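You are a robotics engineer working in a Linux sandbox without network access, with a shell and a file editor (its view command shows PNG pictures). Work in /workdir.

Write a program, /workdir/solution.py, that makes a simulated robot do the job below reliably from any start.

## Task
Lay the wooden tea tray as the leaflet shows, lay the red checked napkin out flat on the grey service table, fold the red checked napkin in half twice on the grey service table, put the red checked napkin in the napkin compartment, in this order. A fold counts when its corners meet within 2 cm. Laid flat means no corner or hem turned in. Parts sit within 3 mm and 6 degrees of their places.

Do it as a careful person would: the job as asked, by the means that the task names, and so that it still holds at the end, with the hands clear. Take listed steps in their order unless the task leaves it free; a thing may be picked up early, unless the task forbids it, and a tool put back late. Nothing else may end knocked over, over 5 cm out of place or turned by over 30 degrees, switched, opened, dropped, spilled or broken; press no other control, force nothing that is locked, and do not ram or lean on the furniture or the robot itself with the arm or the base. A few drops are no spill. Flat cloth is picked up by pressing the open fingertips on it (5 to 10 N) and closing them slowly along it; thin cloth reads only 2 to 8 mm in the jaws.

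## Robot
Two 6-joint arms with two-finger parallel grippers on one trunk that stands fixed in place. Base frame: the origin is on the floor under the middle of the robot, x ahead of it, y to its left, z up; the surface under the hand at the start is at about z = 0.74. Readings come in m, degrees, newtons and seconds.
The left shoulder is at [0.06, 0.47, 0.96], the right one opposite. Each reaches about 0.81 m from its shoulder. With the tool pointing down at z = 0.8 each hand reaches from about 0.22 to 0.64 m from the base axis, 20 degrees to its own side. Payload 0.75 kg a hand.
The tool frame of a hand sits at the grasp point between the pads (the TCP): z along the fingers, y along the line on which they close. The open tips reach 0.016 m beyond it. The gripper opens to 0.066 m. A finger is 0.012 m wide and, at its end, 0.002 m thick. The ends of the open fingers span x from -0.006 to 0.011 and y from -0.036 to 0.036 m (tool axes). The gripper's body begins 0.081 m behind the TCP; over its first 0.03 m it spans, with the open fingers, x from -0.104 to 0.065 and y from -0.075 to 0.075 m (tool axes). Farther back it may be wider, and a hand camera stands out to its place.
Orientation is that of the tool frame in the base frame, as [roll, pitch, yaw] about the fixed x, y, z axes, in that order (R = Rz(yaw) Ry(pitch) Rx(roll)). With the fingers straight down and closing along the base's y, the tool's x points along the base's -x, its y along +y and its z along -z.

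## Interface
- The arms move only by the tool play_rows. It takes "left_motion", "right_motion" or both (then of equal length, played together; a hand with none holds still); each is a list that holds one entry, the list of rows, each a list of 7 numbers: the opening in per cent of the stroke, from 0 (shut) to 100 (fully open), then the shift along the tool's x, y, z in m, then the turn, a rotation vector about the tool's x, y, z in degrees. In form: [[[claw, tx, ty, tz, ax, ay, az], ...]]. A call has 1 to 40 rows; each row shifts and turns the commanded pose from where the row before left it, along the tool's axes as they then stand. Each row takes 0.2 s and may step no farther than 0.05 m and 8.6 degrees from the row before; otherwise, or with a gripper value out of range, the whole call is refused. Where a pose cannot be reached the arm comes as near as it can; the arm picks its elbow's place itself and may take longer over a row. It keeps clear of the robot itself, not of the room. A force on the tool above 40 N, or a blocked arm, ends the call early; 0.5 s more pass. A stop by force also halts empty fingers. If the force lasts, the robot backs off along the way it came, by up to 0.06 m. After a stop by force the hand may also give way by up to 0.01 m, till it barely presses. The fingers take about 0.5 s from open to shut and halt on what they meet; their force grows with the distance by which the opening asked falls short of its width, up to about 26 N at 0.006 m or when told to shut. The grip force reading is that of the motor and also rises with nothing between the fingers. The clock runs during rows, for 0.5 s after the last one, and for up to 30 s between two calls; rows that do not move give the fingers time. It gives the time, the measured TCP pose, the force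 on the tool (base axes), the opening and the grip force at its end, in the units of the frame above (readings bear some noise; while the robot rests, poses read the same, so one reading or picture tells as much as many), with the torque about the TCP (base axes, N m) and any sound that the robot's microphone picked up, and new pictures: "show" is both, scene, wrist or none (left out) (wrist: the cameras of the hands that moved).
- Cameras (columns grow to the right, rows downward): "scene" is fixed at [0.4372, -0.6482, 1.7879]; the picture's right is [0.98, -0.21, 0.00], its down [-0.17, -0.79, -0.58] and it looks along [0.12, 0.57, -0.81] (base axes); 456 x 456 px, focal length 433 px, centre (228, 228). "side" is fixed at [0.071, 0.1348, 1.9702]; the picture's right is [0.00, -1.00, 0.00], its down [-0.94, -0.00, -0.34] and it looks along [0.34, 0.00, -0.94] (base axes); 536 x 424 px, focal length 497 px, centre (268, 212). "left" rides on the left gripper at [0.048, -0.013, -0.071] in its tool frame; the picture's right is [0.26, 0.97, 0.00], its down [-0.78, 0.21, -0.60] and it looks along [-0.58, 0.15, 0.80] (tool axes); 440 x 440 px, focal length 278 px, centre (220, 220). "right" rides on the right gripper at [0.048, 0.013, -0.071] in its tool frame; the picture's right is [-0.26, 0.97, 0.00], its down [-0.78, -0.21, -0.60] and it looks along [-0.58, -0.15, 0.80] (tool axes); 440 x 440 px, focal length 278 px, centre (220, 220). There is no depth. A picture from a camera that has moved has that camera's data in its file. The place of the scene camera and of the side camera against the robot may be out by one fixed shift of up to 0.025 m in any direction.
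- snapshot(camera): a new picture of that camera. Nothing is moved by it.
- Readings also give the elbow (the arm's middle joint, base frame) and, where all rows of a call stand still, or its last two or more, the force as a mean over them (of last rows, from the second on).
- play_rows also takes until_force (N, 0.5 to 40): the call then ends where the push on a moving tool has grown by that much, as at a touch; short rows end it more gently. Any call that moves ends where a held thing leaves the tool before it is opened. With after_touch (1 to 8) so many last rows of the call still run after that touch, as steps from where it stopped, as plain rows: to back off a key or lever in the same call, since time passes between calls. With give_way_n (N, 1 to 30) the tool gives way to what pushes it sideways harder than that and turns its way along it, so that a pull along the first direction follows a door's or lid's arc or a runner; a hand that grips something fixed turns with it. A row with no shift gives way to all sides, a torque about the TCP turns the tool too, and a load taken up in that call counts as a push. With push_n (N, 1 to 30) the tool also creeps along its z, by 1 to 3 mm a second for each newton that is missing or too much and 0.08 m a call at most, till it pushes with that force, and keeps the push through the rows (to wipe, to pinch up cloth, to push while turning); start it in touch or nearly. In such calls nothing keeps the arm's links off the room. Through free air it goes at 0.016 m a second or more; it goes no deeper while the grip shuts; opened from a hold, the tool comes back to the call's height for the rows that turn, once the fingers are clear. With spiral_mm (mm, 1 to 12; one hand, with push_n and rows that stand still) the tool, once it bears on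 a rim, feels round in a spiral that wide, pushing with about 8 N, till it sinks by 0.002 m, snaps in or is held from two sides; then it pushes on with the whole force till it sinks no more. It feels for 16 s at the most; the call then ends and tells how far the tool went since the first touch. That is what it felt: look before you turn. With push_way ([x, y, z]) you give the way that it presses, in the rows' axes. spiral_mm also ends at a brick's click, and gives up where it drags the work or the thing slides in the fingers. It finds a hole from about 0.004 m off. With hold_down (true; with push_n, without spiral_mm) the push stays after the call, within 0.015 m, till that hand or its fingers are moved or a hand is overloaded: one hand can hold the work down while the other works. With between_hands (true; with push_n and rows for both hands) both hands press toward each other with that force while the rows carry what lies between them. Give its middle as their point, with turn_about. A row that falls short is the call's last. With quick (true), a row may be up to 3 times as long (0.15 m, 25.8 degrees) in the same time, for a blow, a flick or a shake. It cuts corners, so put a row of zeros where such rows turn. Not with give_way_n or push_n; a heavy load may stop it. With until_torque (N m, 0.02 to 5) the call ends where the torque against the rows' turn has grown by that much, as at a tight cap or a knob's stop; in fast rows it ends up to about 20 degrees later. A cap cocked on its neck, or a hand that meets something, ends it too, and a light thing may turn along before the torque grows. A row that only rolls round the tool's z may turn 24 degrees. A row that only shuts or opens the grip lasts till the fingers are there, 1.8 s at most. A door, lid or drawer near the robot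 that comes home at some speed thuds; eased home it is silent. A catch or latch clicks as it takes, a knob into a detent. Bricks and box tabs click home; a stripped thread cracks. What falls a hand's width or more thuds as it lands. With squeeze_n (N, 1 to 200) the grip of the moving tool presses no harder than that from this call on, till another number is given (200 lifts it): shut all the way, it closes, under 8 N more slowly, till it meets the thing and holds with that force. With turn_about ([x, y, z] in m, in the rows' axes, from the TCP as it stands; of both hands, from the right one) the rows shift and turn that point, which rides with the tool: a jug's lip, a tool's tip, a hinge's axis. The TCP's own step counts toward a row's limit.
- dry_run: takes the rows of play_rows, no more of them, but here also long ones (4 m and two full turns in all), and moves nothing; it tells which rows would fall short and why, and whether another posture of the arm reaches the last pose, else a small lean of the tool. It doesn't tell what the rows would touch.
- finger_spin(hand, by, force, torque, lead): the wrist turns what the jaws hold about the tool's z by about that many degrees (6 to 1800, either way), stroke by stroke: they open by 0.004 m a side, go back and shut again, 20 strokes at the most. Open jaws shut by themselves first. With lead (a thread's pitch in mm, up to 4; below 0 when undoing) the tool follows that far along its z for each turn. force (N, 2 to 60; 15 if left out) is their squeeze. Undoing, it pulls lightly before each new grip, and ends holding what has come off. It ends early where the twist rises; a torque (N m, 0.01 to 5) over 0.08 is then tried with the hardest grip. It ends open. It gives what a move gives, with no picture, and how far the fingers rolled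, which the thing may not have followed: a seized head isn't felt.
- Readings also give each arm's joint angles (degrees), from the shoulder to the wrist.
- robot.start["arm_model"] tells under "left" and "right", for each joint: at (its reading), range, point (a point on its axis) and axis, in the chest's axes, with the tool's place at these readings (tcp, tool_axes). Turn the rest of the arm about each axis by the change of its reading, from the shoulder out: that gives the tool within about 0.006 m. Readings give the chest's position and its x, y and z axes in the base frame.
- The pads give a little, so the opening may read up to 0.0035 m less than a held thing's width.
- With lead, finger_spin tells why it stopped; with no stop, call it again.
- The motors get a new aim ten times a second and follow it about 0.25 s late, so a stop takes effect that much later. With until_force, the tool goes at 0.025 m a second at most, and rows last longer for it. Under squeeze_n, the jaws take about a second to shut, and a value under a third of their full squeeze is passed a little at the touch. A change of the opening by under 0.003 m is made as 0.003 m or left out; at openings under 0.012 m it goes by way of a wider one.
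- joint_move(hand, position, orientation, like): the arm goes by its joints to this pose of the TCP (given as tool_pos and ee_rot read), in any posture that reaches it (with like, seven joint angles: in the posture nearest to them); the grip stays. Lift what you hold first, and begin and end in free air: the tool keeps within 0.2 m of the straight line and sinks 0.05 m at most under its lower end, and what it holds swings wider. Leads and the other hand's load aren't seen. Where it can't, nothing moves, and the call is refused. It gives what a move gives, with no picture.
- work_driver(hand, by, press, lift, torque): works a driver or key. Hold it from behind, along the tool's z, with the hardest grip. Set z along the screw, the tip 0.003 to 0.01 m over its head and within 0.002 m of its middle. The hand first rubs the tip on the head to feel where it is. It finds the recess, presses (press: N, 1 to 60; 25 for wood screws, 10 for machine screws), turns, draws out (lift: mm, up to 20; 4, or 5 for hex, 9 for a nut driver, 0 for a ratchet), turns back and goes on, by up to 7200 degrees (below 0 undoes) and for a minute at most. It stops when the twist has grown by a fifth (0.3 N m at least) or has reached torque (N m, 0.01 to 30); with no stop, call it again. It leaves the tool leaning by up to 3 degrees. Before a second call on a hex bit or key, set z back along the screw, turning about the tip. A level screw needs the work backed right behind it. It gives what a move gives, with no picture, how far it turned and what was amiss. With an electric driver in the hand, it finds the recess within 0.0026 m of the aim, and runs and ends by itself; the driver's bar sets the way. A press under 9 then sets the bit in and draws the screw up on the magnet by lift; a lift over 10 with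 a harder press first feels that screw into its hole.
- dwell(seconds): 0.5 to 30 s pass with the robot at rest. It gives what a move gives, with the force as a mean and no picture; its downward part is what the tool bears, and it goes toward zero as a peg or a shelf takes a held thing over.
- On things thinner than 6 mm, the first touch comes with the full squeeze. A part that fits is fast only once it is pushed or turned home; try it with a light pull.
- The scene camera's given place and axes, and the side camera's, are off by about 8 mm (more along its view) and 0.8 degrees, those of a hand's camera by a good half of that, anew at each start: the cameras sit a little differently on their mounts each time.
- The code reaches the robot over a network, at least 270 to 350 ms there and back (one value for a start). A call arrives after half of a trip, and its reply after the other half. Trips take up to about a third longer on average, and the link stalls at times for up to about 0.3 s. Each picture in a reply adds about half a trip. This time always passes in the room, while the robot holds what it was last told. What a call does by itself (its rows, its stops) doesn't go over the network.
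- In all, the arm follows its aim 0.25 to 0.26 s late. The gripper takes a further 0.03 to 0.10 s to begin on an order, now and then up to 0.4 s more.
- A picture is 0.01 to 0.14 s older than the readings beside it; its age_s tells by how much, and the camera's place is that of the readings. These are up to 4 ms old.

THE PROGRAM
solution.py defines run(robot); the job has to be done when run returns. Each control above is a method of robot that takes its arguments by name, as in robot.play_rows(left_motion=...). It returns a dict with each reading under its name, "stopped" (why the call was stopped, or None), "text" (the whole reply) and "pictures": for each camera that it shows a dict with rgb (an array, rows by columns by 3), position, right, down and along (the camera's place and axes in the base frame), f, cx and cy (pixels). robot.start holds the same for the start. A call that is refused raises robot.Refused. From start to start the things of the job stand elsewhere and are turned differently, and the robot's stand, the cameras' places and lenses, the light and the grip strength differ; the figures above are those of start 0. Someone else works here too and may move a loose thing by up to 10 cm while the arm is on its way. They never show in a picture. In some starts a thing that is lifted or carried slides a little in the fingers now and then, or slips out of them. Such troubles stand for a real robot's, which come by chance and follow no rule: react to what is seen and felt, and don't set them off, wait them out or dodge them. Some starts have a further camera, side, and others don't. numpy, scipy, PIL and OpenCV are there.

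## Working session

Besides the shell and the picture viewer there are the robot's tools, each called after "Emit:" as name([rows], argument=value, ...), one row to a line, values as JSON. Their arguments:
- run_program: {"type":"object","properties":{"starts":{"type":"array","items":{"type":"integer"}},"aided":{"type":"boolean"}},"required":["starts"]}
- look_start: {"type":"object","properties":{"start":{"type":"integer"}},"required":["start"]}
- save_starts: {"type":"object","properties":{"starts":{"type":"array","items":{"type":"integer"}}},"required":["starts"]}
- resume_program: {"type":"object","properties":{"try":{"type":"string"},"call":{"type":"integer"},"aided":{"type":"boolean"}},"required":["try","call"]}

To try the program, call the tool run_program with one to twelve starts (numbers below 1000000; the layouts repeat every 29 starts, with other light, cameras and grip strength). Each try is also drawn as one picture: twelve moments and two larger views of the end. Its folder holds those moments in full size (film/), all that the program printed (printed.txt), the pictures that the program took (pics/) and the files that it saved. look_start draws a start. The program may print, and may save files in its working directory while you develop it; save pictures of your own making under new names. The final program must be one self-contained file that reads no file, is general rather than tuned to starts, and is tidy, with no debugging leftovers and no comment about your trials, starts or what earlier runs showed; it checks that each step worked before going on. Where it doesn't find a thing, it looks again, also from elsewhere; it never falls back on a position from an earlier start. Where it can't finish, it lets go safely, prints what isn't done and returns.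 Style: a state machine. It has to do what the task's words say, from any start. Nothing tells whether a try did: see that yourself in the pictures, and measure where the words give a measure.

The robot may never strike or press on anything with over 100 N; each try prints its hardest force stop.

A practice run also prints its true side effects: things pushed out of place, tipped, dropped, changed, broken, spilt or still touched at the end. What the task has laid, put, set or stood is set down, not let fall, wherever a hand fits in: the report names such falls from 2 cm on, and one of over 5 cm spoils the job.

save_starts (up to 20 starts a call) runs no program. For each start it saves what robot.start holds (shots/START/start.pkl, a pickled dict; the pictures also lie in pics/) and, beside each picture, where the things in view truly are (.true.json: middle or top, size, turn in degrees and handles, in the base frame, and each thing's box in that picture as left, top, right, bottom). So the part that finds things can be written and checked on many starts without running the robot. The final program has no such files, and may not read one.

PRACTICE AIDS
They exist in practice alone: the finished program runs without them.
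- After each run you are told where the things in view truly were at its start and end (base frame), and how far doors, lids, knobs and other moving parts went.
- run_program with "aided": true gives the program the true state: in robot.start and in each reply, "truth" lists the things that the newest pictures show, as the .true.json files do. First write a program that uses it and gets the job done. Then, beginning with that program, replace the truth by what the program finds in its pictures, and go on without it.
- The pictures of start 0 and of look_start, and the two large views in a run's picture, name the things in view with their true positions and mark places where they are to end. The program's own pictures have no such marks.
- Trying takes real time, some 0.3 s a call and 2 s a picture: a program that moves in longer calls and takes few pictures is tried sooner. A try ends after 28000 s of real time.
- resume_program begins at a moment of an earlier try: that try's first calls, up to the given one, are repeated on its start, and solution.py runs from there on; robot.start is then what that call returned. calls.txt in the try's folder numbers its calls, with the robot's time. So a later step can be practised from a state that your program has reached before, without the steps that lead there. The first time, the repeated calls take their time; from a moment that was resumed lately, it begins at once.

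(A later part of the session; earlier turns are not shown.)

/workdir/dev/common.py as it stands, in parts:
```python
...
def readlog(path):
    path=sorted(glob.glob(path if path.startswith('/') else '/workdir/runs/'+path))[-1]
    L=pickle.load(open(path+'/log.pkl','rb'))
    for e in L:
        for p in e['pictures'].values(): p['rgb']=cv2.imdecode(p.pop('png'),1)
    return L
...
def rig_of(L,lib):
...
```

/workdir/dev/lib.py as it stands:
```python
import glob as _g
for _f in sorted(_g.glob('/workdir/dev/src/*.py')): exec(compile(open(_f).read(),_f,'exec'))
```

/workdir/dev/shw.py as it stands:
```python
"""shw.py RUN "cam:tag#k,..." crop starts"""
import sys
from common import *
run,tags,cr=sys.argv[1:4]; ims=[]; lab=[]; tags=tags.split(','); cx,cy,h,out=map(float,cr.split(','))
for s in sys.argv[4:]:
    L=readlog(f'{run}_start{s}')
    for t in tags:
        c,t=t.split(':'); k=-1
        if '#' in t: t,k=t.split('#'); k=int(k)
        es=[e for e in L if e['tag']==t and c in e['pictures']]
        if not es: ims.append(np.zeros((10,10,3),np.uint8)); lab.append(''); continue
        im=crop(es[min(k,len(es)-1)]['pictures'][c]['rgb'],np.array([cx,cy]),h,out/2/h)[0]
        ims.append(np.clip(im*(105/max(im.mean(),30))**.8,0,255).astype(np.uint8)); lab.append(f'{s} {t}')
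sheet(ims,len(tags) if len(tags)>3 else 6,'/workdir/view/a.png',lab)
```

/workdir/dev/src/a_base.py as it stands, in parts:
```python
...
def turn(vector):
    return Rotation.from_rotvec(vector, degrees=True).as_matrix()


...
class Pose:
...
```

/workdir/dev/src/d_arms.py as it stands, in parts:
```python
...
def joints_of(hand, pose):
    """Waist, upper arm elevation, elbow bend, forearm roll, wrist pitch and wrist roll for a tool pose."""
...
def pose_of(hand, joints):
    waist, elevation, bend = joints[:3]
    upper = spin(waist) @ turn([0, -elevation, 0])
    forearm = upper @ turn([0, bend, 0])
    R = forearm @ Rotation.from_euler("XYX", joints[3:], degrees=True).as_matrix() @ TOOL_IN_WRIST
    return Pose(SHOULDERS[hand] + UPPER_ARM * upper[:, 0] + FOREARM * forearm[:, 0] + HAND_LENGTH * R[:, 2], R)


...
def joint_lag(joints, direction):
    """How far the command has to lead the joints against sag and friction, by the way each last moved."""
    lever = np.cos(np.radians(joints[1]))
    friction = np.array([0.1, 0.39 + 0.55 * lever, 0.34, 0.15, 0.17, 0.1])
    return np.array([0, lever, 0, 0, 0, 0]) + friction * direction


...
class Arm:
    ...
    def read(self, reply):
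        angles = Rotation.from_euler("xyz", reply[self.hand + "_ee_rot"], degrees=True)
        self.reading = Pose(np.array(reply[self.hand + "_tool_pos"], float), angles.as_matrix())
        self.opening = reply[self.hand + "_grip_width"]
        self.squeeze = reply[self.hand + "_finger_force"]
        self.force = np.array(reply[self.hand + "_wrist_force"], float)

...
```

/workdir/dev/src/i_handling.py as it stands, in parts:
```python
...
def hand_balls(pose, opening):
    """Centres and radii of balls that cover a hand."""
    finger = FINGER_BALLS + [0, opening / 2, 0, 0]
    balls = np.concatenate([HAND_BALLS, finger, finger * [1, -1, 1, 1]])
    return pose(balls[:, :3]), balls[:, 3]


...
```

View /workdir/view/a.png

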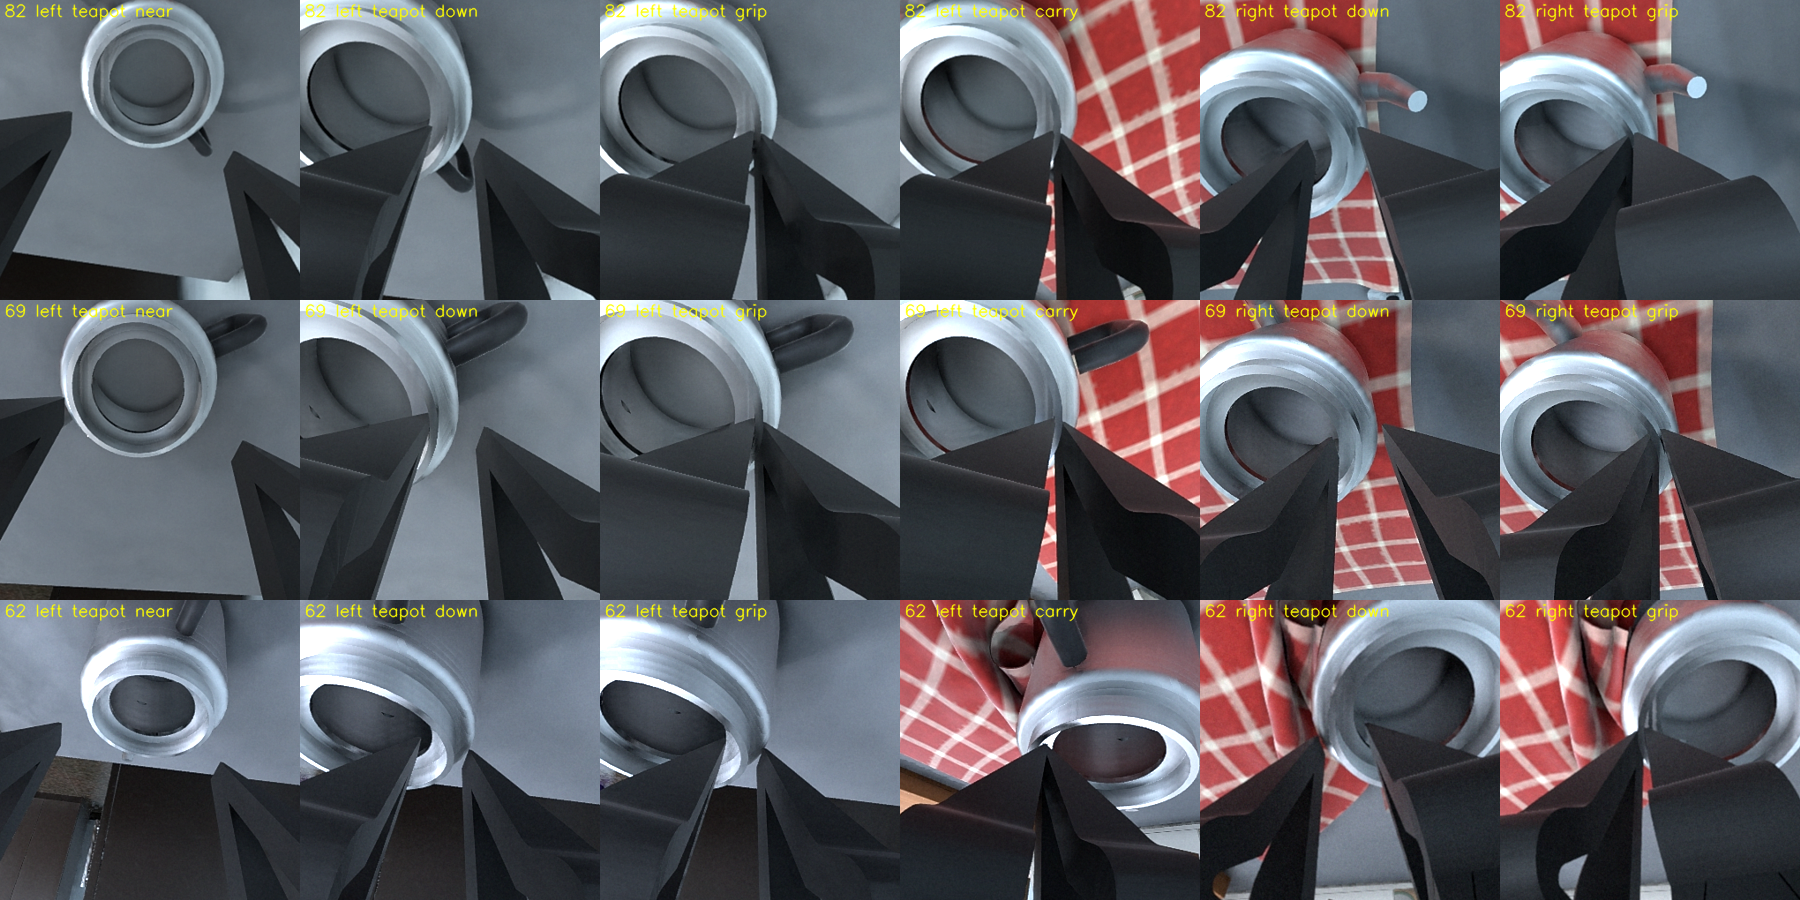

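```bash
cd /workdir/runs; python3 - <<'EOF'
import re
for part in ('infuser','lid','cup'):
  print('=====',part)
  for s in (76,70,69,60,78,63,84,82):
    L=open(f'016_start{s}/out.txt').read().split('\n')
    for i,l in enumerate(L):
        if l.startswith(('left '+part,'right '+part)):
            blk=[l]
            for m in L[i+1:]:
                if not m.startswith('   '): break
                blk.append(m)
            g=lambda k:next((re.sub(r'\s+',' ',m.strip()).replace(' fresh','') for m in blk if m.strip().startswith(k)),'')
            if l[0]=='r' or 'STOP' in ''.join(blk): print(s,l[0],re.search(r'shut.*',l).group(0),'|',g('lifted')[15:],'|',g('STOP')[:30],g('carried')[16:],'|',g('AFTER'))
EOF
grep -h "MOVED" 016_start*/out.txt | head; grep -h "   set \[.*F" 016_start{76,70,69}/out.txt | cut -c1-170 | awk 'NR%2==0'
```

```text
===== infuser
76 r shut [-0.6  0.7  0.8] w 0.055 23.8  | [-0.1 -0. -1. ] yaw -0 tilt 1 |  [-0.9 1.3 0.7] yaw -0 tilt 1 | AFTER [-1. 6. -1.] yaw 1 tilt 0
70 r shut [-1.4  1.   0.3] w 0.0564 30.0  | [-1.7 1.3 -1.7] yaw -1 tilt 3 |  [ 3.1 2.2 -1.8] yaw -1 tilt 2 | AFTER [ 2. -1. -1.] yaw -8 tilt 0
69 r shut [-1.1 -0.3 -3.2] w 0.0568 24.9  | [-0.3 0.6 -1.8] yaw -0 tilt 1 |  [ 0.2 2.3 -1.3] yaw 0 tilt 1 | AFTER [ 1. 3. -1.] yaw 0 tilt 0
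60 r shut [-0.1 -1.  -2.9] w 0.055 32.9  | [ 2.9 -2.3 -1.4] yaw -1 tilt 1 |  [-1.4 -1.4 -1.2] yaw -1 tilt 2 | AFTER [-7. -3. -1.] yaw -2 tilt 0
78 r shut [-1.8  1.2  3.1] w 0.0562 21.1  | [ 0. 0. -0.2] yaw 0 tilt 0 |  [-0.2 1.6 -1.5] yaw 8 tilt 2 | AFTER [-2. 2. -1.] yaw 7 tilt 0
63 r shut [ 1.2 -2.3 -1.5] w 0.0566 27.9  | [-0.5 -2.3 -1. ] yaw -0 tilt 0 |  [-0.2 -2.9 -1.9] yaw -1 tilt 1 | AFTER [ 1. -7. -1.] yaw -7 tilt 0
84 r shut [ 1.7  0.5 -0.4] w 0.0567 33.1  | [ 2.2 0. -1.7] yaw -1 tilt 2 |  [ 3. -0.9 0.5] yaw 0 tilt 3 | AFTER [ 3. -4. -1.] yaw -5 tilt 0
82 r shut [-0.5 -2.3 -2.9] w 0.055 33.3  | [ 3.1 -0.3 0.1] yaw -1 tilt 1 |  [ 1.4 -1.1 -1. ] yaw -1 tilt 0 | AFTER [1. 0. 6.] yaw -1 tilt 0
===== lid
76 r shut [1.7 2.9 3.1] w 0.0143 24.1  | [ 2. 3.3 -1.4] yaw -0 tilt 1 |  [2.8 1.9 0.8] yaw 0 tilt 0 | AFTER [ 1. 3. -8.] yaw 1 tilt 0
70 r shut [ 0.6 -0.6  1. ] w 0.0143 30.2  | [-1. 0.1 -1.5] yaw -0 tilt 1 |  [ 2.8 0.5 -2.5] yaw -0 tilt 1 | AFTER [ 1. 4. -8.] yaw -4 tilt 9
69 r shut [ 2.2  4.6 11.7] w 0.0135 24.7  | [ 1. 0.7 -0.3] yaw -0 tilt 0 |  [ 2.8 4.4 -2.9] yaw -0 tilt 4 | AFTER [ 1. 2. -8.] yaw 2 tilt 0
60 r shut [-2.2  0.6  0.1] w 0.0144 33.1  | [0.6 0.6 0.4] yaw -1 tilt 0 |  [-1. 1.4 0. ] yaw -1 tilt 1 | AFTER [ 0. 3. -8.] yaw -1 tilt 0
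78 r shut [0.1 0.5 2.7] w 0.0144 21.1  | [ 1.7 -1.8 -1.1] yaw -1 tilt 1 |  [-1.3 -0.5 -1.8] yaw -1 tilt 1 | AFTER [-1. 1. -8.] yaw -1 tilt 11
63 r shut [-0.7 -0.1  0.2] w 0.0144 27.5  | [-2. 0.9 -1. ] yaw -0 tilt 1 |  [ 0.9 1.3 -1.3] yaw -0 tilt 0 | AFTER [-1. 1. -8.] yaw 0 tilt 0
84 r shut [-1.8  4.2  3.4] w 0.0143 31.3  | [ 0.4 4.3 -0.9] yaw 2 tilt 1 |  [5.2 4.1 1.1] yaw 2 tilt 1 | AFTER [ 2. 5. -1.] yaw 6 tilt 4
82 r shut [ 0.5 -0.  -1. ] w 0.0145 33.0  | [ 1. -1.8 -0.7] yaw -1 tilt 1 |  [-1.4 -1.4 -0.8] yaw -1 tilt 1 | AFTER [ 8. -1. 18.] yaw -1 tilt 1
===== cup
76 r shut [-1.2 -3.9 -2.9] w 0.0555 24.1  | [ 0.9 -1.5 -1.1] yaw 0 tilt 1 |  [ 0.5 -0.8 0.6] yaw -0 tilt 1 | AFTER [ 1.1 -0.5 0. ] yaw 0 tilt 0
70 r shut [ 0.7  1.3 -0.9] w 0.0548 30.2  | [-0.8 1.8 -1.3] yaw -0 tilt 0 |  [ 1.9 2.8 -1.5] yaw 0 tilt 0 | AFTER [1.6 3.4 0. ] yaw 0 tilt 0
69 r shut [-0.7  0.5  1. ] w 0.0558 24.6  | [-1.5 0.4 -0.5] yaw 1 tilt 1 |  [ 0.8 -0.2 -0.3] yaw -4 tilt 0 | AFTER [1.7 2.9 0. ] yaw -7 tilt 0
60 r shut [0.8 1.5 2.1] w 0.0558 33.7  | [ 2.4 -1.6 -0.6] yaw -1 tilt 1 |  [ 0.6 -1.9 -1. ] yaw -0 tilt 1 | AFTER [ 1.1 -2.3 0. ] yaw -1 tilt 0
78 r shut [-1.3  1.8  2. ] w 0.0562 20.7  | [1. 0. 3.1] yaw 0 tilt 1 |  [0.5 0. 2.9] yaw 0 tilt 2 | AFTER [ 0.6 -1.1 0. ] yaw 0 tilt 0
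63 r shut [-0.7  1.7  7. ] w 0.0547 27.6  | [-2.3 2.8 3.3] yaw 0 tilt 1 |  [-1. 2.6 3.1] yaw 1 tilt 1 | AFTER [0.1 1.4 0. ] yaw 1 tilt 0
84 r shut [ 1.6  0.2 -1.1] w 0.0553 32.8  | [ 3.5 -0.3 -0.1] yaw 1 tilt 0 |  [2.9 0.6 1.6] yaw 1 tilt 1 | AFTER [ 1.7 3.3 -1. ] yaw 0 tilt 3
82 r shut [ 0.2 -0.4 -2.4] w 0.0558 32.9  | [ 2.4 -0.6 -0.4] yaw 0 tilt 1 |  [-1.9 -1.3 -1.9] yaw -0 tilt 1 | AFTER [-0.6 -0.4 0. ] yaw 0 tilt 0
   MOVED 0 [13. 51.  0.]
   set [0.6 0.9 4.3] [-1.1  0.   3.5] [0.8 0.1 6.8] [-0.   0.8  6.1] [-0.8 -0.6  3.5] [ 2.   0.9 -0.1] F [ 0.5 -0.4 -0.2] 
   set [-0.6  0.7 62.1] [ 1.9  1.3 21.2] [-0.2 -0.1 16.1] [ 0.2 -0.7 13.1] F [-0.1  0.3  4.9] 
   set [-1.7 -0.2  9. ] [-0.4  0.3 13.4] [0.8 1.3 0. ] F [1.1 0.5 0.4] 
   set [0.5 1.3 7.6] [-0.4  0.4  3.9] [-0.6  0.1  4.4] [ 0.4 -0.3  5.1] [0.4 0.2 5.6] [ 0.1  0.2 -0.8] F [0.3 0.9 1.5] 
   set [0.3 0.4 5.4] [1.4 0.3 1.4] F [1.1 1.2 1.8] 
   set [-0.7  0.2 61.9] [ 3.3 -0.1 24.2] [-1.3 -0.1 15.4] [-2.   0.5 17. ] [ 1.  -0.6 18.3] [ 0.6 -0.1 17.8] [-0.3  0.6 11.5] F [-0.7 -0.9  5.5] 
   set [-0.6 -0.5 14.1] [ 1.   1.2 13.1] [-0.  -0.5 11.8] [-2.2  0.7 10.2] [ 2.  -0.7 13. ] [ 0.7 -0.9 -0.1] F [-0.6  0.3  9.4] 
   set [0.7 1.8 6.2] [0.2 1.5 6. ] [-1.4 -0.2  3.5] [0.7 0.2 5.8] [0.4 0.4 5.4] [-0.6 -0.1  1.5] F [ 0.4 -0.4  9.6] 
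   set [-0.2  0.4  5.4] [1.6 0.9 0.5] F [0.9 0.4 4.8] 
   set [-0.3 -0.1 61.9] [ 0.3  0.8 18.3] [ 0.5  1.1 16.2] [-1.   0.5 18.5] [ 0.7 -0.  18.9] [-0.  -0.7 16.9] [ 0.4  0.8 15. ] F [-1.1 -1.2  7.1] 
   set [-0.6  2.  11.6] [-0.2 -1.2 12.4] [ 0.5 -1.  12.8] [ 0.  -0.8 10.6] [ 0.6  0.9 12.6] [-1.   0.3 -0.8] F [-2.7 -1.4  5.9] 
   set [ 0.1 -0.7  8. ] [0.7 0.3 7.1] [0.9 0.6 7. ] [1.  0.7 6.9] [0.8 0.6 6.8] [1.9 3.4 4.9] F [ 0.2  0.2 18.8] 
```

```bash
cd /workdir/dev; python3 shw.py 016 "right:right infuser grip,right:right infuser set,right:check infuser,right:right lid grip,right:right lid set,right:check lid" 220,180,150,300 76 70 78
```

```text
(no output)
```

View /workdir/view/a.png

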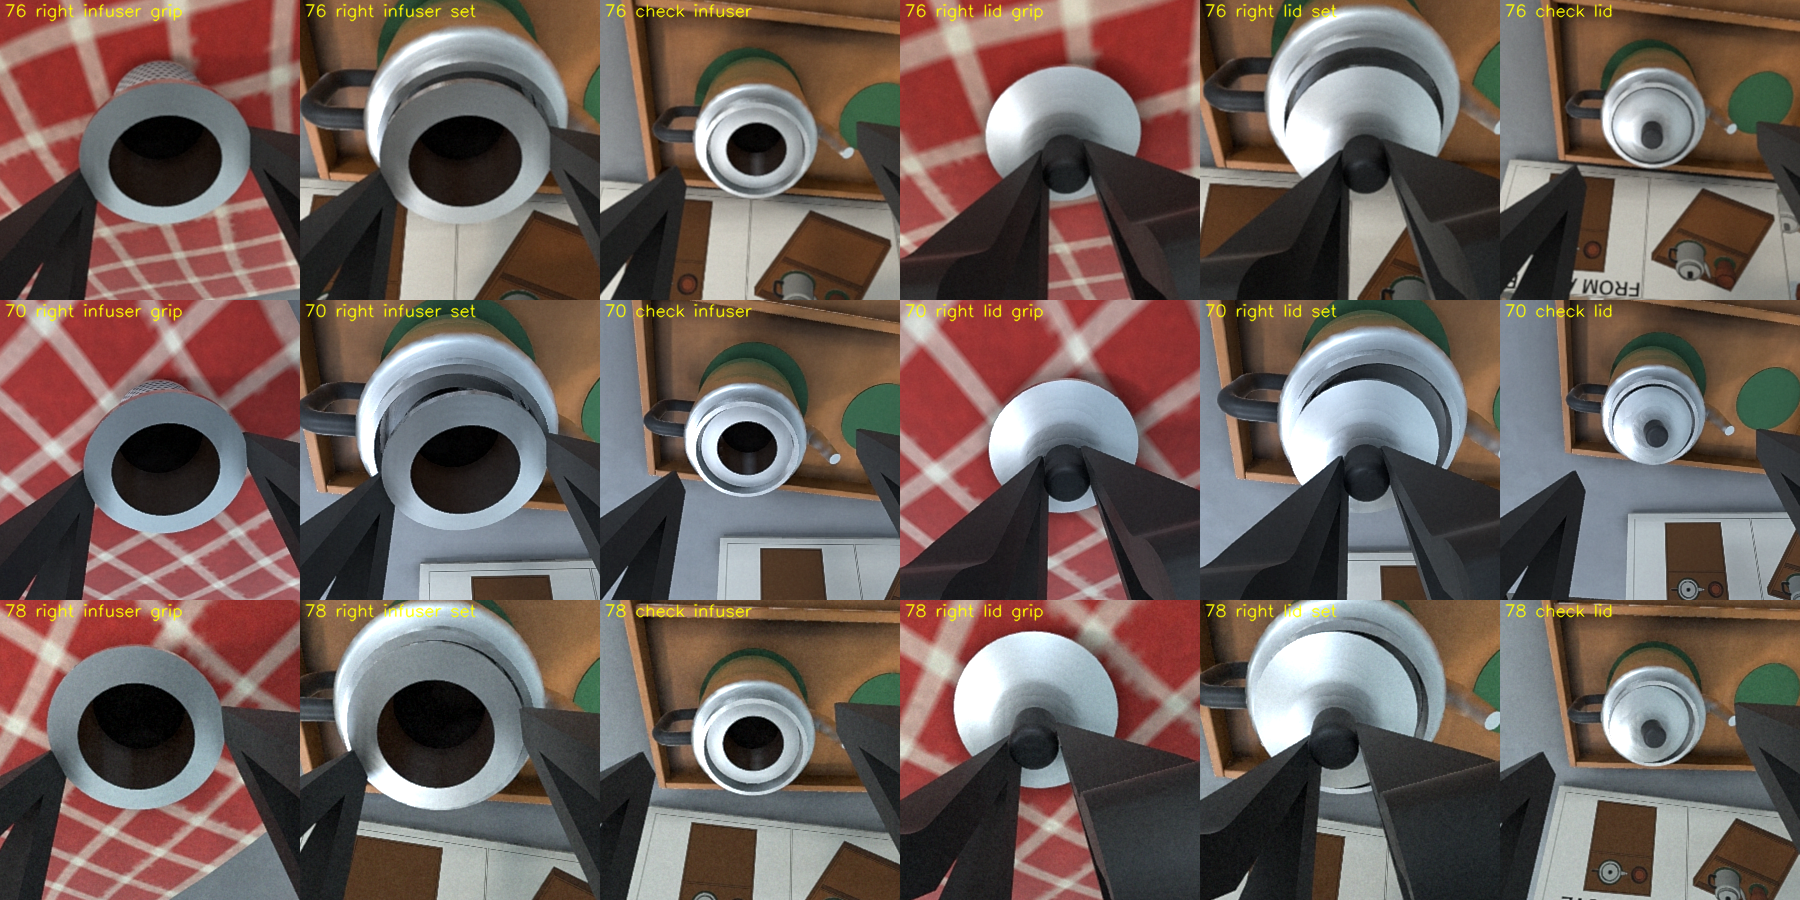

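```bash
cd /workdir/dev; cat > calls.py <<'EOF'
import sys
from common import *
from lib import *
run,h,tags=sys.argv[1:4]; L=readlog(run); rig=rig_of(L,globals()); a=rig[h]; prev=None
for e in L:
    if h+'_tool_pos' not in e: continue
    a.read(e); P=a.pose; j=np.array(e[h+'_joint angles'])
    if any(t in e['tag'] for t in tags.split(',')) and h+'_motion' in e['kw']:
        rows=np.array(e['kw'][h+'_motion'][0]); Q=prev
        for r in rows: Q=Q@Pose(r[1:4],turn(r[4:]))
        print(e['n'],e['tag'][-14:],len(rows),'cmd',np.round((Q(TIP)-prev(TIP))*1000,1),'got',np.round((P(TIP)-prev(TIP))*1000,1),'tip',np.round(P(TIP),4),'w%.1f'%(a.opening*1000),'F',np.round(a.force),'j',np.round(j[[0,1,3,4,5,6]]),{k:v for k,v in e['kw'].items() if k=='push_n'} or '',(e['stopped'] or '')[:40],[l[:100] for l in e['text'].split('\n') if 'short' in l or 'reach' in l][:1] or '')
    prev=P
EOF
python3 calls.py 016_start69 right "right lid"; python3 calls.py 016_start69 right "pair" | head -16;
```

```text
106 right lid far 26 cmd [ -76.4  625.1 -144.5] got [ -64.3  637.  -114.8] tip [0.2014 0.139  0.8687] w66.0 F [-1. -6. -0.] j [76. 48. 50.  3. 64. -1.]   
107 right lid near 9 cmd [ 38.   40.4 -70.9] got [ 32.4  47.4 -66.2] tip [0.2338 0.1863 0.8025] w65.8 F [ 1. -1.  4.] j [ 73.  53.  59.  10.  32. -11.]   
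108 right lid down 2 cmd [ -7.7  23.1 -13.4] got [-8.1  0.2 -6.8] tip [0.2257 0.1866 0.7957] w35.8 F [-0. -5.  1.] j [ 74.  53.  59.  10.  32. -11.]   ['right hand out of reach, approached as far as the arm can: row 1 (row 1: the arm would meet the robo']
109 right lid down 2 cmd [  2.2  20.  -18.1] got [  4.   19.4 -18.3] tip [0.2297 0.206  0.7774] w35.8 F [-2. -6.  1.] j [ 74.  60.  49.   9.  35. -10.]   
110 right lid down 2 cmd [-1.9  4.2 16.2] got [-1.5  1.  -1.8] tip [0.2282 0.207  0.7756] w35.7 F [ 4.  8. -3.] j [ 74.  60.  49.   9.  34. -10.]   
111 right lid down 2 cmd [ 0.3 -0.3  4.3] got [-0.9  0.3  2.6] tip [0.2273 0.2073 0.7782] w35.7 F [ 3.  8. -3.] j [ 74.  60.  49.  10.  34. -11.]   
112 right lid down 4 cmd [  2.6  -4.  -39.9] got [  2.1   3.7 -11.5] tip [0.2294 0.2111 0.7667] w35.8 F [-2. -6.  7.] j [ 74.  62.  48.  10.  32. -10.]   
113 right lid down 2 cmd [ -2.4  -8.2 -16.6] got [ 0.3  0.1 -0.1] tip [0.2297 0.2112 0.7666] w35.8 F [-2. -9.  9.] j [ 74.  62.  48.   9.  32. -10.]   ['right hand out of reach, approached as far as the arm can: row 1 (row 1: the arm would meet the robo']
114 right lid down 2 cmd [ -1.9  -4.6 -11.7] got [0.  0.  0.1] tip [0.2297 0.2112 0.7667] w35.8 F [-1. -8.  9.] j [ 74.  62.  48.   9.  32. -10.]   ['right hand out of reach, approached as far as the arm can: row 1 (row 1: the arm would meet the robo']
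115 right lid grip 2 cmd [0. 0. 0.] got [0.2 0.4 0. ] tip [0.2299 0.2116 0.7667] w16.8 F [ 0. -4.  9.] j [ 74.  62.  48.   9.  32. -10.]   
116 right lid grip 1 cmd [0. 0. 0.] got [ 0.3 -0.  -0.1] tip [0.2302 0.2116 0.7667] w13.5 F [ 0. -4. 10.] j [74. 62. 48.  9. 32. -9.]   
117 right lid lift 2 cmd [-1.8  1.4 25.3] got [-2.2 -5.2  0.2] tip [0.2281 0.2064 0.7669] w13.5 F [ 4.  8. -1.] j [ 74.  61.  50.  10.  33. -11.]   
118 ight lid carry 26 cmd [ 130.2 -287.3    5.7] got [ 137.9 -279.8   13.8] tip [ 0.3659 -0.0734  0.7807] w13.3 F [-1. -4.  0.] j [ 65.  42.  85. -36.  60. 112.]   
119 ight lid carry 26 cmd [ 132.3 -253.   107.7] got [ 126.2 -268.9   84.9] tip [ 0.4921 -0.3424  0.8656] w13.3 F [-5. -2. -1.] j [ 22.  49.  55. -11. 107. 150.]   
120 right lid set 2 cmd [-2.7 -3.   5.7] got [-4.  -1.5 -5.3] tip [ 0.4882 -0.3439  0.8603] w13.3 F [ 6.  3. -2.] j [ 22.  48.  58. -11. 106. 151.]   
121 right lid set 2 cmd [ 1.2 -3.  -0.5] got [ 0.4 -3.3  0.8] tip [ 0.4886 -0.3471  0.8611] w13.3 F [-2. -0. -1.] j [ 22.  48.  58. -11. 106. 151.]   
122 right lid set 2 cmd [-0.5  2.7  0.7] got [0.6 0.3 0.4] tip [ 0.4893 -0.3468  0.8615] w13.3 F [ 5.  1. -2.] j [ 22.  48.  58. -11. 106. 151.]   
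123 right lid set 2 cmd [-1.2  1.6 -2.5] got [-0.4  0.2 -2.2] tip [ 0.4888 -0.3467  0.8593] w13.3 F [ 6.  4. -1.] j [ 22.  48.  58. -11. 105. 151.]   
124 right lid set 2 cmd [1.9 2.2 5. ] got [0.6 1.7 2. ] tip [ 0.4894 -0.345   0.8613] w13.3 F [-0. -1. -2.] j [ 22.  48.  58. -11. 106. 151.]   
125 right lid set 5 cmd [ -5.2  -6.4 -29.8] got [ -1.6  -0.6 -13.4] tip [ 0.4878 -0.3456  0.8479] w13.3 F [-3. -1.  6.] j [ 22.  48.  59. -11. 104. 151.]   
126 right lid open 2 cmd [0. 0. 0.] got [-0.1 -0.2 -2.7] tip [ 0.4877 -0.3458  0.8452] w29.2 F [0. 0. 1.] j [ 22.  49.  59. -11. 104. 152.]   
127 right lid open 3 cmd [ 3.6  5.  45. ] got [-0.1 -0.2 30.1] tip [ 0.4876 -0.346   0.8753] w29.2 F [ 0.  0. -1.] j [ 22.  46.  57. -11. 108. 151.]   
128 ight lid after 3 cmd [21.8 20.9 -2.1] got [23.9 23.2 13.4] tip [ 0.5115 -0.3228  0.8887] w66.0 F [-7. -3. -0.] j [ 23.  56.  36. -12. 118. 148.]   
189 pair 23 cmd [ -51.6   68.3 -227.1] got [ -64.3   80.6 -205.5] tip [0.2929 0.071  0.782 ] w60.0 F [0. 0. 2.] j [69. 60. 41. -6. 77. 71.]   
190 pair 2 cmd [  2.4   3.8 -21.1] got [  0.7   1.7 -24.8] tip [0.2936 0.0727 0.7572] w60.0 F [-2. -6.  1.] j [69. 63. 40. -6. 75. 72.]   
191 pair 6 cmd [ -2.3  -6.1 -20.3] got [ -1.6  -0.4 -13.8] tip [0.292  0.0723 0.7434] w59.7 F [-0. -3.  5.] j [69. 64. 41. -6. 73. 72.]   
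192 pair 3 cmd [0. 0. 0.] got [-0.   0.1 -0. ] tip [0.292  0.0724 0.7434] w59.7 F [ 0. -2.  5.] j [69. 64. 41. -6. 73. 72.] {'push_n': 3}  
193 pair 5 cmd [ 0.2 17.1  1.9] got [ 0.8 15.8 12.2] tip [0.2928 0.0883 0.7556] w60.0 F [ -5. -14.   4.] j [70. 69. 30. -6. 80. 72.] {'push_n': 3}  ['right hand out of reach, approached as far as the arm can: row 4 (row 4: joint 2 at its end (1 is at']
195 pair 2 cmd [ 3.2  3.4 14.4] got [ -0.4   1.  -14.5] tip [0.2923 0.0892 0.7411] w59.8 F [3. 5. 4.] j [69. 64. 41. -5. 69. 72.] {'push_n': 13}  
196 pair 3 cmd [ 0. -0.  0.] got [0.  1.1 0.3] tip [0.2924 0.0903 0.7414] w61.6 F [-1. -3. 12.] j [69. 64. 42. -5. 67. 72.] {'push_n': 13}  
197 pair 3 cmd [0. 0. 0.] got [ 0.1 -0.2 -0.3] tip [0.2925 0.0901 0.7411] w61.4 F [ -4. -11.  12.] j [69. 64. 41. -5. 68. 72.] {'push_n': 13}  
198 pair 4 cmd [-0.2 -8.   0. ] got [ 0.2 -2.9  0.6] tip [0.2926 0.0872 0.7417] w43.1 F [-1. -6.  1.] j [69. 62. 46. -5. 65. 72.] {'push_n': 13} stopped in row 4 (right hand): the held  
199 pair 10 cmd [ 0.6 20.   0. ] got [ 3.6 26.2  4.5] tip [0.2962 0.1134 0.7462] w10.8 F [-2. -7.  3.] j [70. 69. 31. -5. 71. 73.] {'push_n': 13}  ['right hand out of reach, approached as far as the arm can: row 9 (row 9: joint 2 at its end (1 is at']
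200 pair 3 cmd [-5.1  1.1 42.9] got [-0.4 -0.5 -1.1] tip [0.2958 0.1129 0.7451] w10.8 F [-2. -6.  4.] j [70. 69. 31. -5. 71. 73.]   ['right hand out of reach, approached as far as the arm can: row 1 (row 1: joint 2 at its end (1 is at']
201 pair 1 cmd [  1.2 -14.7   0.6] got [-2.4 -9.5 -2.9] tip [0.2934 0.1034 0.7421] w10.7 F [ 3.  6. 12.] j [70. 64. 42. -5. 65. 73.]   
202 pair 1 cmd [0. 0. 0.] got [-0.6 -1.3  0.7] tip [0.2928 0.1021 0.7429] w34.0 F [-0.  1. 10.] j [70. 64. 42. -5. 65. 73.]   
203 pair 8 cmd [ -5.5 -14.3 108.6] got [  1.8 -28.8  73.2] tip [0.2946 0.0733 0.816 ] w34.7 F [ 0.  1. -2.] j [68. 54. 47. -4. 73. 72.]   
204 pair 7 cmd [ -1.3 -18.9 -54. ] got [ -0.1  -9.6 -31.8] tip [0.2945 0.0637 0.7842] w59.7 F [-0.  0.  1.] j [69. 58. 46. -6. 74. 70.]   
205 pair 2 cmd [  1.2  -0.8 -26.6] got [ -1.8   0.9 -27.4] tip [0.2927 0.0646 0.7567] w59.7 F [1. 1. 2.] j [69. 60. 47. -6. 71. 70.]   
```

```bash
cd /workdir/dev; python3 shw.py 016 "right:pair#0,right:pair#1,right:pair#2,right:pair#3,right:pair#4" 220,170,170,340 69 70 60
```

```text
(no output)
```

View /workdir/view/a.png

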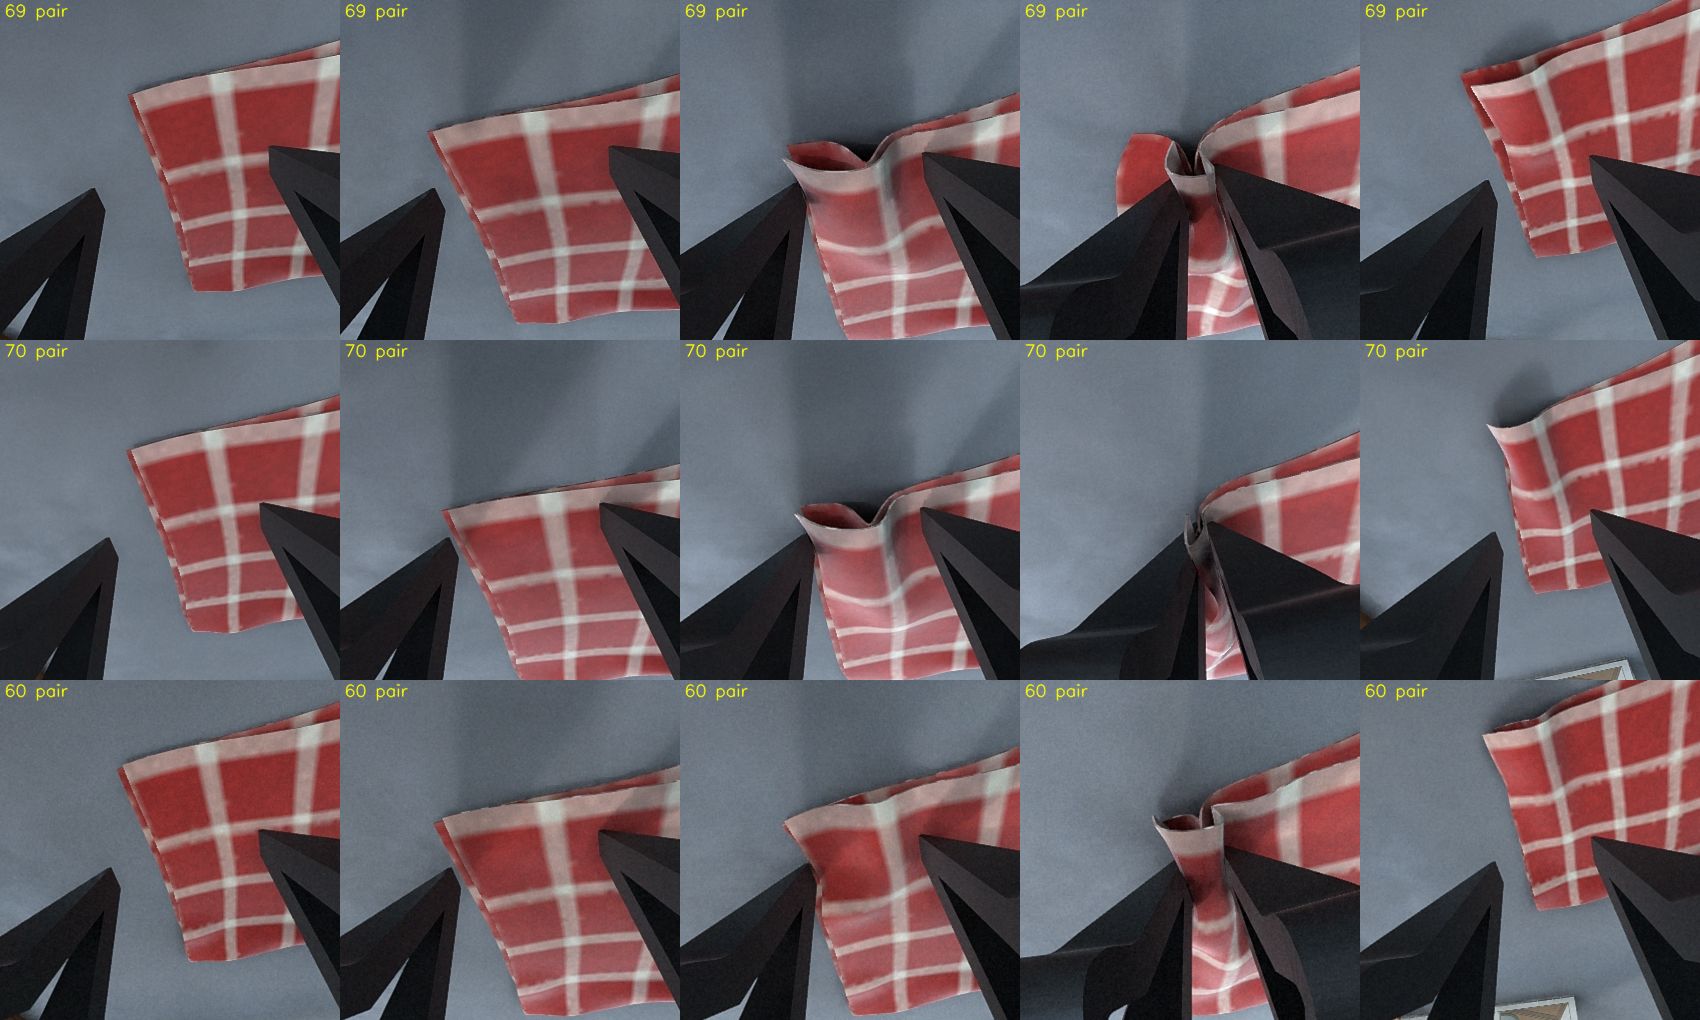

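```bash
cd /workdir/dev; python3 calls.py 016_start69 left "left lid" | cut -c1-330 | head -12; cat > fric.py <<'EOF'
from common import *
from lib import *
import sys
for s in (76,70,69,60,78,63,84,82,85,62):
  L=readlog(f'016_start{s}'); rig=rig_of(L,globals()); out=''
  for h in HANDS:
    a=rig[h]; prev=None; d=np.zeros(6); R=[]
    for e in L:
        if h+'_tool_pos' not in e: continue
        a.read(e); P=a.reading; j=joints_of(h,P)
        if h+'_motion' in e['kw']:
            rows=np.array(e['kw'][h+'_motion'][0]); Q=pose_of(h,jp+joint_lag(jp,d)); c0=joints_of(h,Q); cs=[c0]
            for r in rows: Q=Q@Pose(r[1:4],turn(r[4:])); cs.append(joints_of(h,Q))
            cs=np.array(cs); nd=d.copy(); 
            # last direction of each joint's command
            for k in range(6):
                st=np.diff(cs[:,k]); st=st[np.abs(st)>.03]
                nd[k]=np.sign(st[-1]) if len(st) and abs(j[k]-jp[k])>.05 else (d[k] if not len(st) else 0)
            free='push_n' not in e['kw'] and not e['stopped'] and 'reach' not in e['text'] and P(TIP)[2]>.752 and not any(t in e['tag'] for t in('set','grip','lift','open'))
            if free: R.append((cs[-1]-c0-(j-jp)-(joint_lag(j,nd)-joint_lag(jp,d)),nd-d,nd*d,joint_lag(j,np.ones(6))-joint_lag(j,np.zeros(6))))
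            d=nd
        jp=j
    E,D,V,F=[np.array(x) for x in zip(*R)]
    for k in range(6):
        m=np.abs(D[:,k])==2; n=V[:,k]==1
        out+=' %.2f~%.2f/%.2f'%(1+np.median(E[m,k]/D[m,k]/F[m,k]),np.median(np.abs(E[m,k]/D[m,k]-np.median(E[m,k]/D[m,k])))*3,np.median(np.abs(E[n,k]))*1.5)
    out+=' |'
  print(s,out)
EOF
python3 fric.py
```

```text
89 left lid far 14 cmd [ -86.8 -233.6  -94.1] got [-102.3 -192.2 -108.4] tip [0.1938 0.2459 0.8736] w66.0 F [-2.  3. -0.] j [ 62.  -6. 131.  -5.  55.   1.]   
90 left lid near 19 cmd [ 29.2 -31.9 -76. ] got [ 34.9 -41.  -67. ] tip [0.2287 0.2049 0.8066] w66.0 F [ 0. -1.  2.] j [ 60.  11. 126.  -4.  41. -84.]   
91 left lid down 2 cmd [ -2.1   1.8 -21. ] got [ -0.4   1.4 -19.8] tip [0.2283 0.2064 0.7868] w36.0 F [-0. -1.  2.] j [ 60.  14. 127.  -4.  38. -84.]   
92 left lid down 2 cmd [-1.2  0.4 -9. ] got [ 0.1  0.1 -9.2] tip [0.2285 0.2064 0.7777] w36.0 F [ 1. -1.  1.] j [ 60.  16. 127.  -4.  36. -84.]   
93 left lid down 4 cmd [ -2.7  -0.2 -23.1] got [-0.7  1.  -7.6] tip [0.2277 0.2074 0.7701] w36.0 F [ 1. -0.  1.] j [ 60.  17. 128.  -4.  35. -84.]   ['left hand out of reach, approached as far as the arm can: row 2 (row 2: the arm would meet the robot']
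94 left lid down 2 cmd [ -1.1  -0.8 -15.4] got [-0.2  0.2 -0.2] tip [0.2276 0.2076 0.7699] w36.0 F [1. 0. 2.] j [ 60.  17. 128.  -4.  35. -84.]   ['left hand out of reach, approached as far as the arm can: row 1 (row 1: the arm would meet the robot']
95 left lid down 2 cmd [ -0.7  -0.8 -15.2] got [-0.1  0.2 -0.2] tip [0.2275 0.2078 0.7697] w36.0 F [ 1. -0.  1.] j [ 60.  17. 128.  -4.  35. -84.]   ['left hand out of reach, approached as far as the arm can: row 1 (row 1: the arm would meet the robot']
96 left lid grip 2 cmd [0. 0. 0.] got [-0.1 -0.8 -0.3] tip [0.2273 0.2071 0.7694] w17.0 F [ 1. -0.  1.] j [ 60.  17. 128.  -4.  34. -84.]   
97 left lid grip 1 cmd [0. 0. 0.] got [-0.1  0.3 -0.2] tip [0.2272 0.2074 0.7692] w0.0 F [ 1. -0.  1.] j [ 60.  17. 128.  -4.  34. -84.]   
98 left lid lift 2 cmd [ 5.5 -5.   6.8] got [-0.1  1.4  0.2] tip [0.2271 0.2087 0.7694] w0.0 F [ 0.  2. -3.] j [ 60.  17. 128.  -4.  35. -84.]   
99 left lid carry 27 cmd [  97.4 -163.     5.5] got [  78.9 -181.    16.8] tip [0.306  0.0277 0.7862] w0.0 F [-1.  4.  1.] j [62. 43. 76. -4. 60. -3.]   
100 left lid set 2 cmd [ -3.    4.2 -16.9] got [  0.4   1.8 -12.9] tip [0.3063 0.0296 0.7733] w0.0 F [0. 0. 1.] j [63. 44. 76. -4. 59. -2.]   
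76  0.56~0.19/0.40 0.98~0.22/0.30 0.48~0.44/0.28 0.44~0.25/0.31 0.37~0.42/0.31 0.86~0.24/0.30 | 0.48~0.19/0.06 1.08~0.41/0.32 0.88~0.62/0.70 0.70~0.20/0.23 1.13~0.54/0.52 1.23~0.28/0.27 |
70  0.77~0.15/0.11 0.95~0.28/0.20 0.87~0.39/0.31 0.16~0.39/0.19 0.68~0.36/0.38 0.40~0.28/0.30 | 0.85~0.09/0.08 0.94~0.33/0.27 1.06~0.56/0.48 0.50~0.20/0.21 0.76~0.47/0.42 0.71~0.29/0.22 |
69  0.78~0.23/0.11 0.86~0.11/0.24 1.10~0.30/0.40 0.11~0.36/0.29 0.48~0.35/0.42 0.77~0.39/0.39 | 1.22~0.19/0.12 1.02~0.27/0.25 0.71~0.34/0.38 0.66~0.20/0.31 1.08~0.41/0.32 0.83~0.33/0.37 |
60  0.89~0.14/0.09 0.84~0.29/0.17 0.79~0.31/0.28 0.55~0.39/0.33 0.42~0.36/0.36 0.72~0.30/0.28 | 0.71~0.14/0.14 1.03~0.35/0.24 1.12~0.55/0.48 0.37~0.22/0.41 1.26~0.56/0.49 1.02~0.36/0.17 |
78  0.73~0.21/0.14 0.88~0.33/0.17 1.07~0.48/0.47 -0.00~0.47/0.33 0.83~0.37/0.32 0.40~0.26/0.44 | 1.04~0.17/0.13 1.04~0.22/0.23 0.97~0.41/0.45 0.83~0.30/0.30 0.83~0.32/0.42 0.89~0.27/0.28 |
63  0.67~0.20/0.37 0.96~0.33/0.24 0.64~0.37/0.44 0.63~0.39/0.37 0.87~0.49/0.29 0.55~0.50/0.32 | 0.60~0.31/0.09 0.87~0.72/0.30 1.59~0.90/0.72 0.55~0.32/0.24 0.82~0.64/0.54 1.09~0.29/0.25 |
84  0.58~0.20/0.10 1.03~0.26/0.27 0.80~0.39/0.39 -0.04~0.26/0.50 0.98~0.41/0.30 1.17~0.25/0.36 | 1.12~0.18/0.07 1.08~0.18/0.14 1.08~0.37/0.34 0.43~0.24/0.42 0.53~0.29/0.36 2.28~0.32/0.17 |
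82  1.07~0.14/0.24 0.87~0.47/0.24 1.11~0.53/0.26 0.45~0.37/0.32 1.15~0.53/0.27 0.78~0.39/0.35 | 1.07~0.08/0.21 1.02~0.41/0.44 1.21~0.57/0.66 0.65~0.21/0.34 0.55~0.38/0.46 1.39~0.20/0.44 |
85  1.06~0.24/0.15 0.81~0.44/0.22 1.03~0.43/0.51 0.71~0.36/0.12 0.98~0.33/0.48 1.25~0.28/0.27 | 0.74~0.26/0.14 0.89~0.62/0.39 0.82~0.63/0.49 0.56~0.25/0.25 1.60~0.47/0.39 0.93~0.23/0.27 |
62  0.66~0.21/0.17 0.91~0.39/0.39 0.80~0.70/0.33 0.30~0.25/0.30 1.14~0.36/0.34 1.25~0.22/0.39 | 0.70~0.27/0.33 1.03~0.32/0.37 1.01~0.62/0.58 0.24~0.28/0.32 0.34~0.50/0.50 0.67~0.22/0.29 |
```

```bash
cd /workdir/dev; python3 shw.py 013 "left:F2 hang,left:F2 low,left:F2 open,left:F2 done" 220,220,220,400 15 44 46 | head; python3 - <<'EOF'
from common import *
from lib import *
L=readlog('016_start69'); rig=rig_of(L,globals())
for n,h in((95,'left'),(114,'right'),(108,'right')):
    e=next(e for e in L if e['n']==n); rig[h].read(e); P=rig[h].reading; c,r=hand_balls(P,.036)
    d=np.hypot(np.maximum(c[:,0]-.178,0),np.maximum(c[:,2]-.83,0))-r; k=np.argsort(d)[:3]; print(n,d[k],c[k],k); print([l for l in e['text'].split('\n') if 'reach' in l])
EOF
```

```text
95 [0.0058 0.0193 0.0224] [[0.2058 0.2191 0.8248]
 [0.2113 0.2161 0.797 ]
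 [0.1557 0.1519 0.8824]] [16 15  6]
["left hand out of reach, approached as far as the arm can: row 1 (row 1: the arm would meet the robot's body; short by 0.015 m and 0.0 degrees)"]
114 [0.0013 0.0112 0.0162] [[0.2013 0.1876 0.8222]
 [0.1757 0.1566 0.8652]
 [0.2082 0.2022 0.7987]] [13  4 12]
["right hand out of reach, approached as far as the arm can: row 1 (row 1: the arm would meet the robot's body; short by 0.012 m and 1.0 degrees)"]
108 [0.0071 0.0121 0.0211] [[0.1974 0.1637 0.8517]
 [0.2041 0.1778 0.8278]
 [0.2157 0.0961 0.8508]] [13 12  7]
["right hand out of reach, approached as far as the arm can: row 1 (row 1: the arm would meet the robot's body; short by 0.013 m and 1.0 degrees)"]
```

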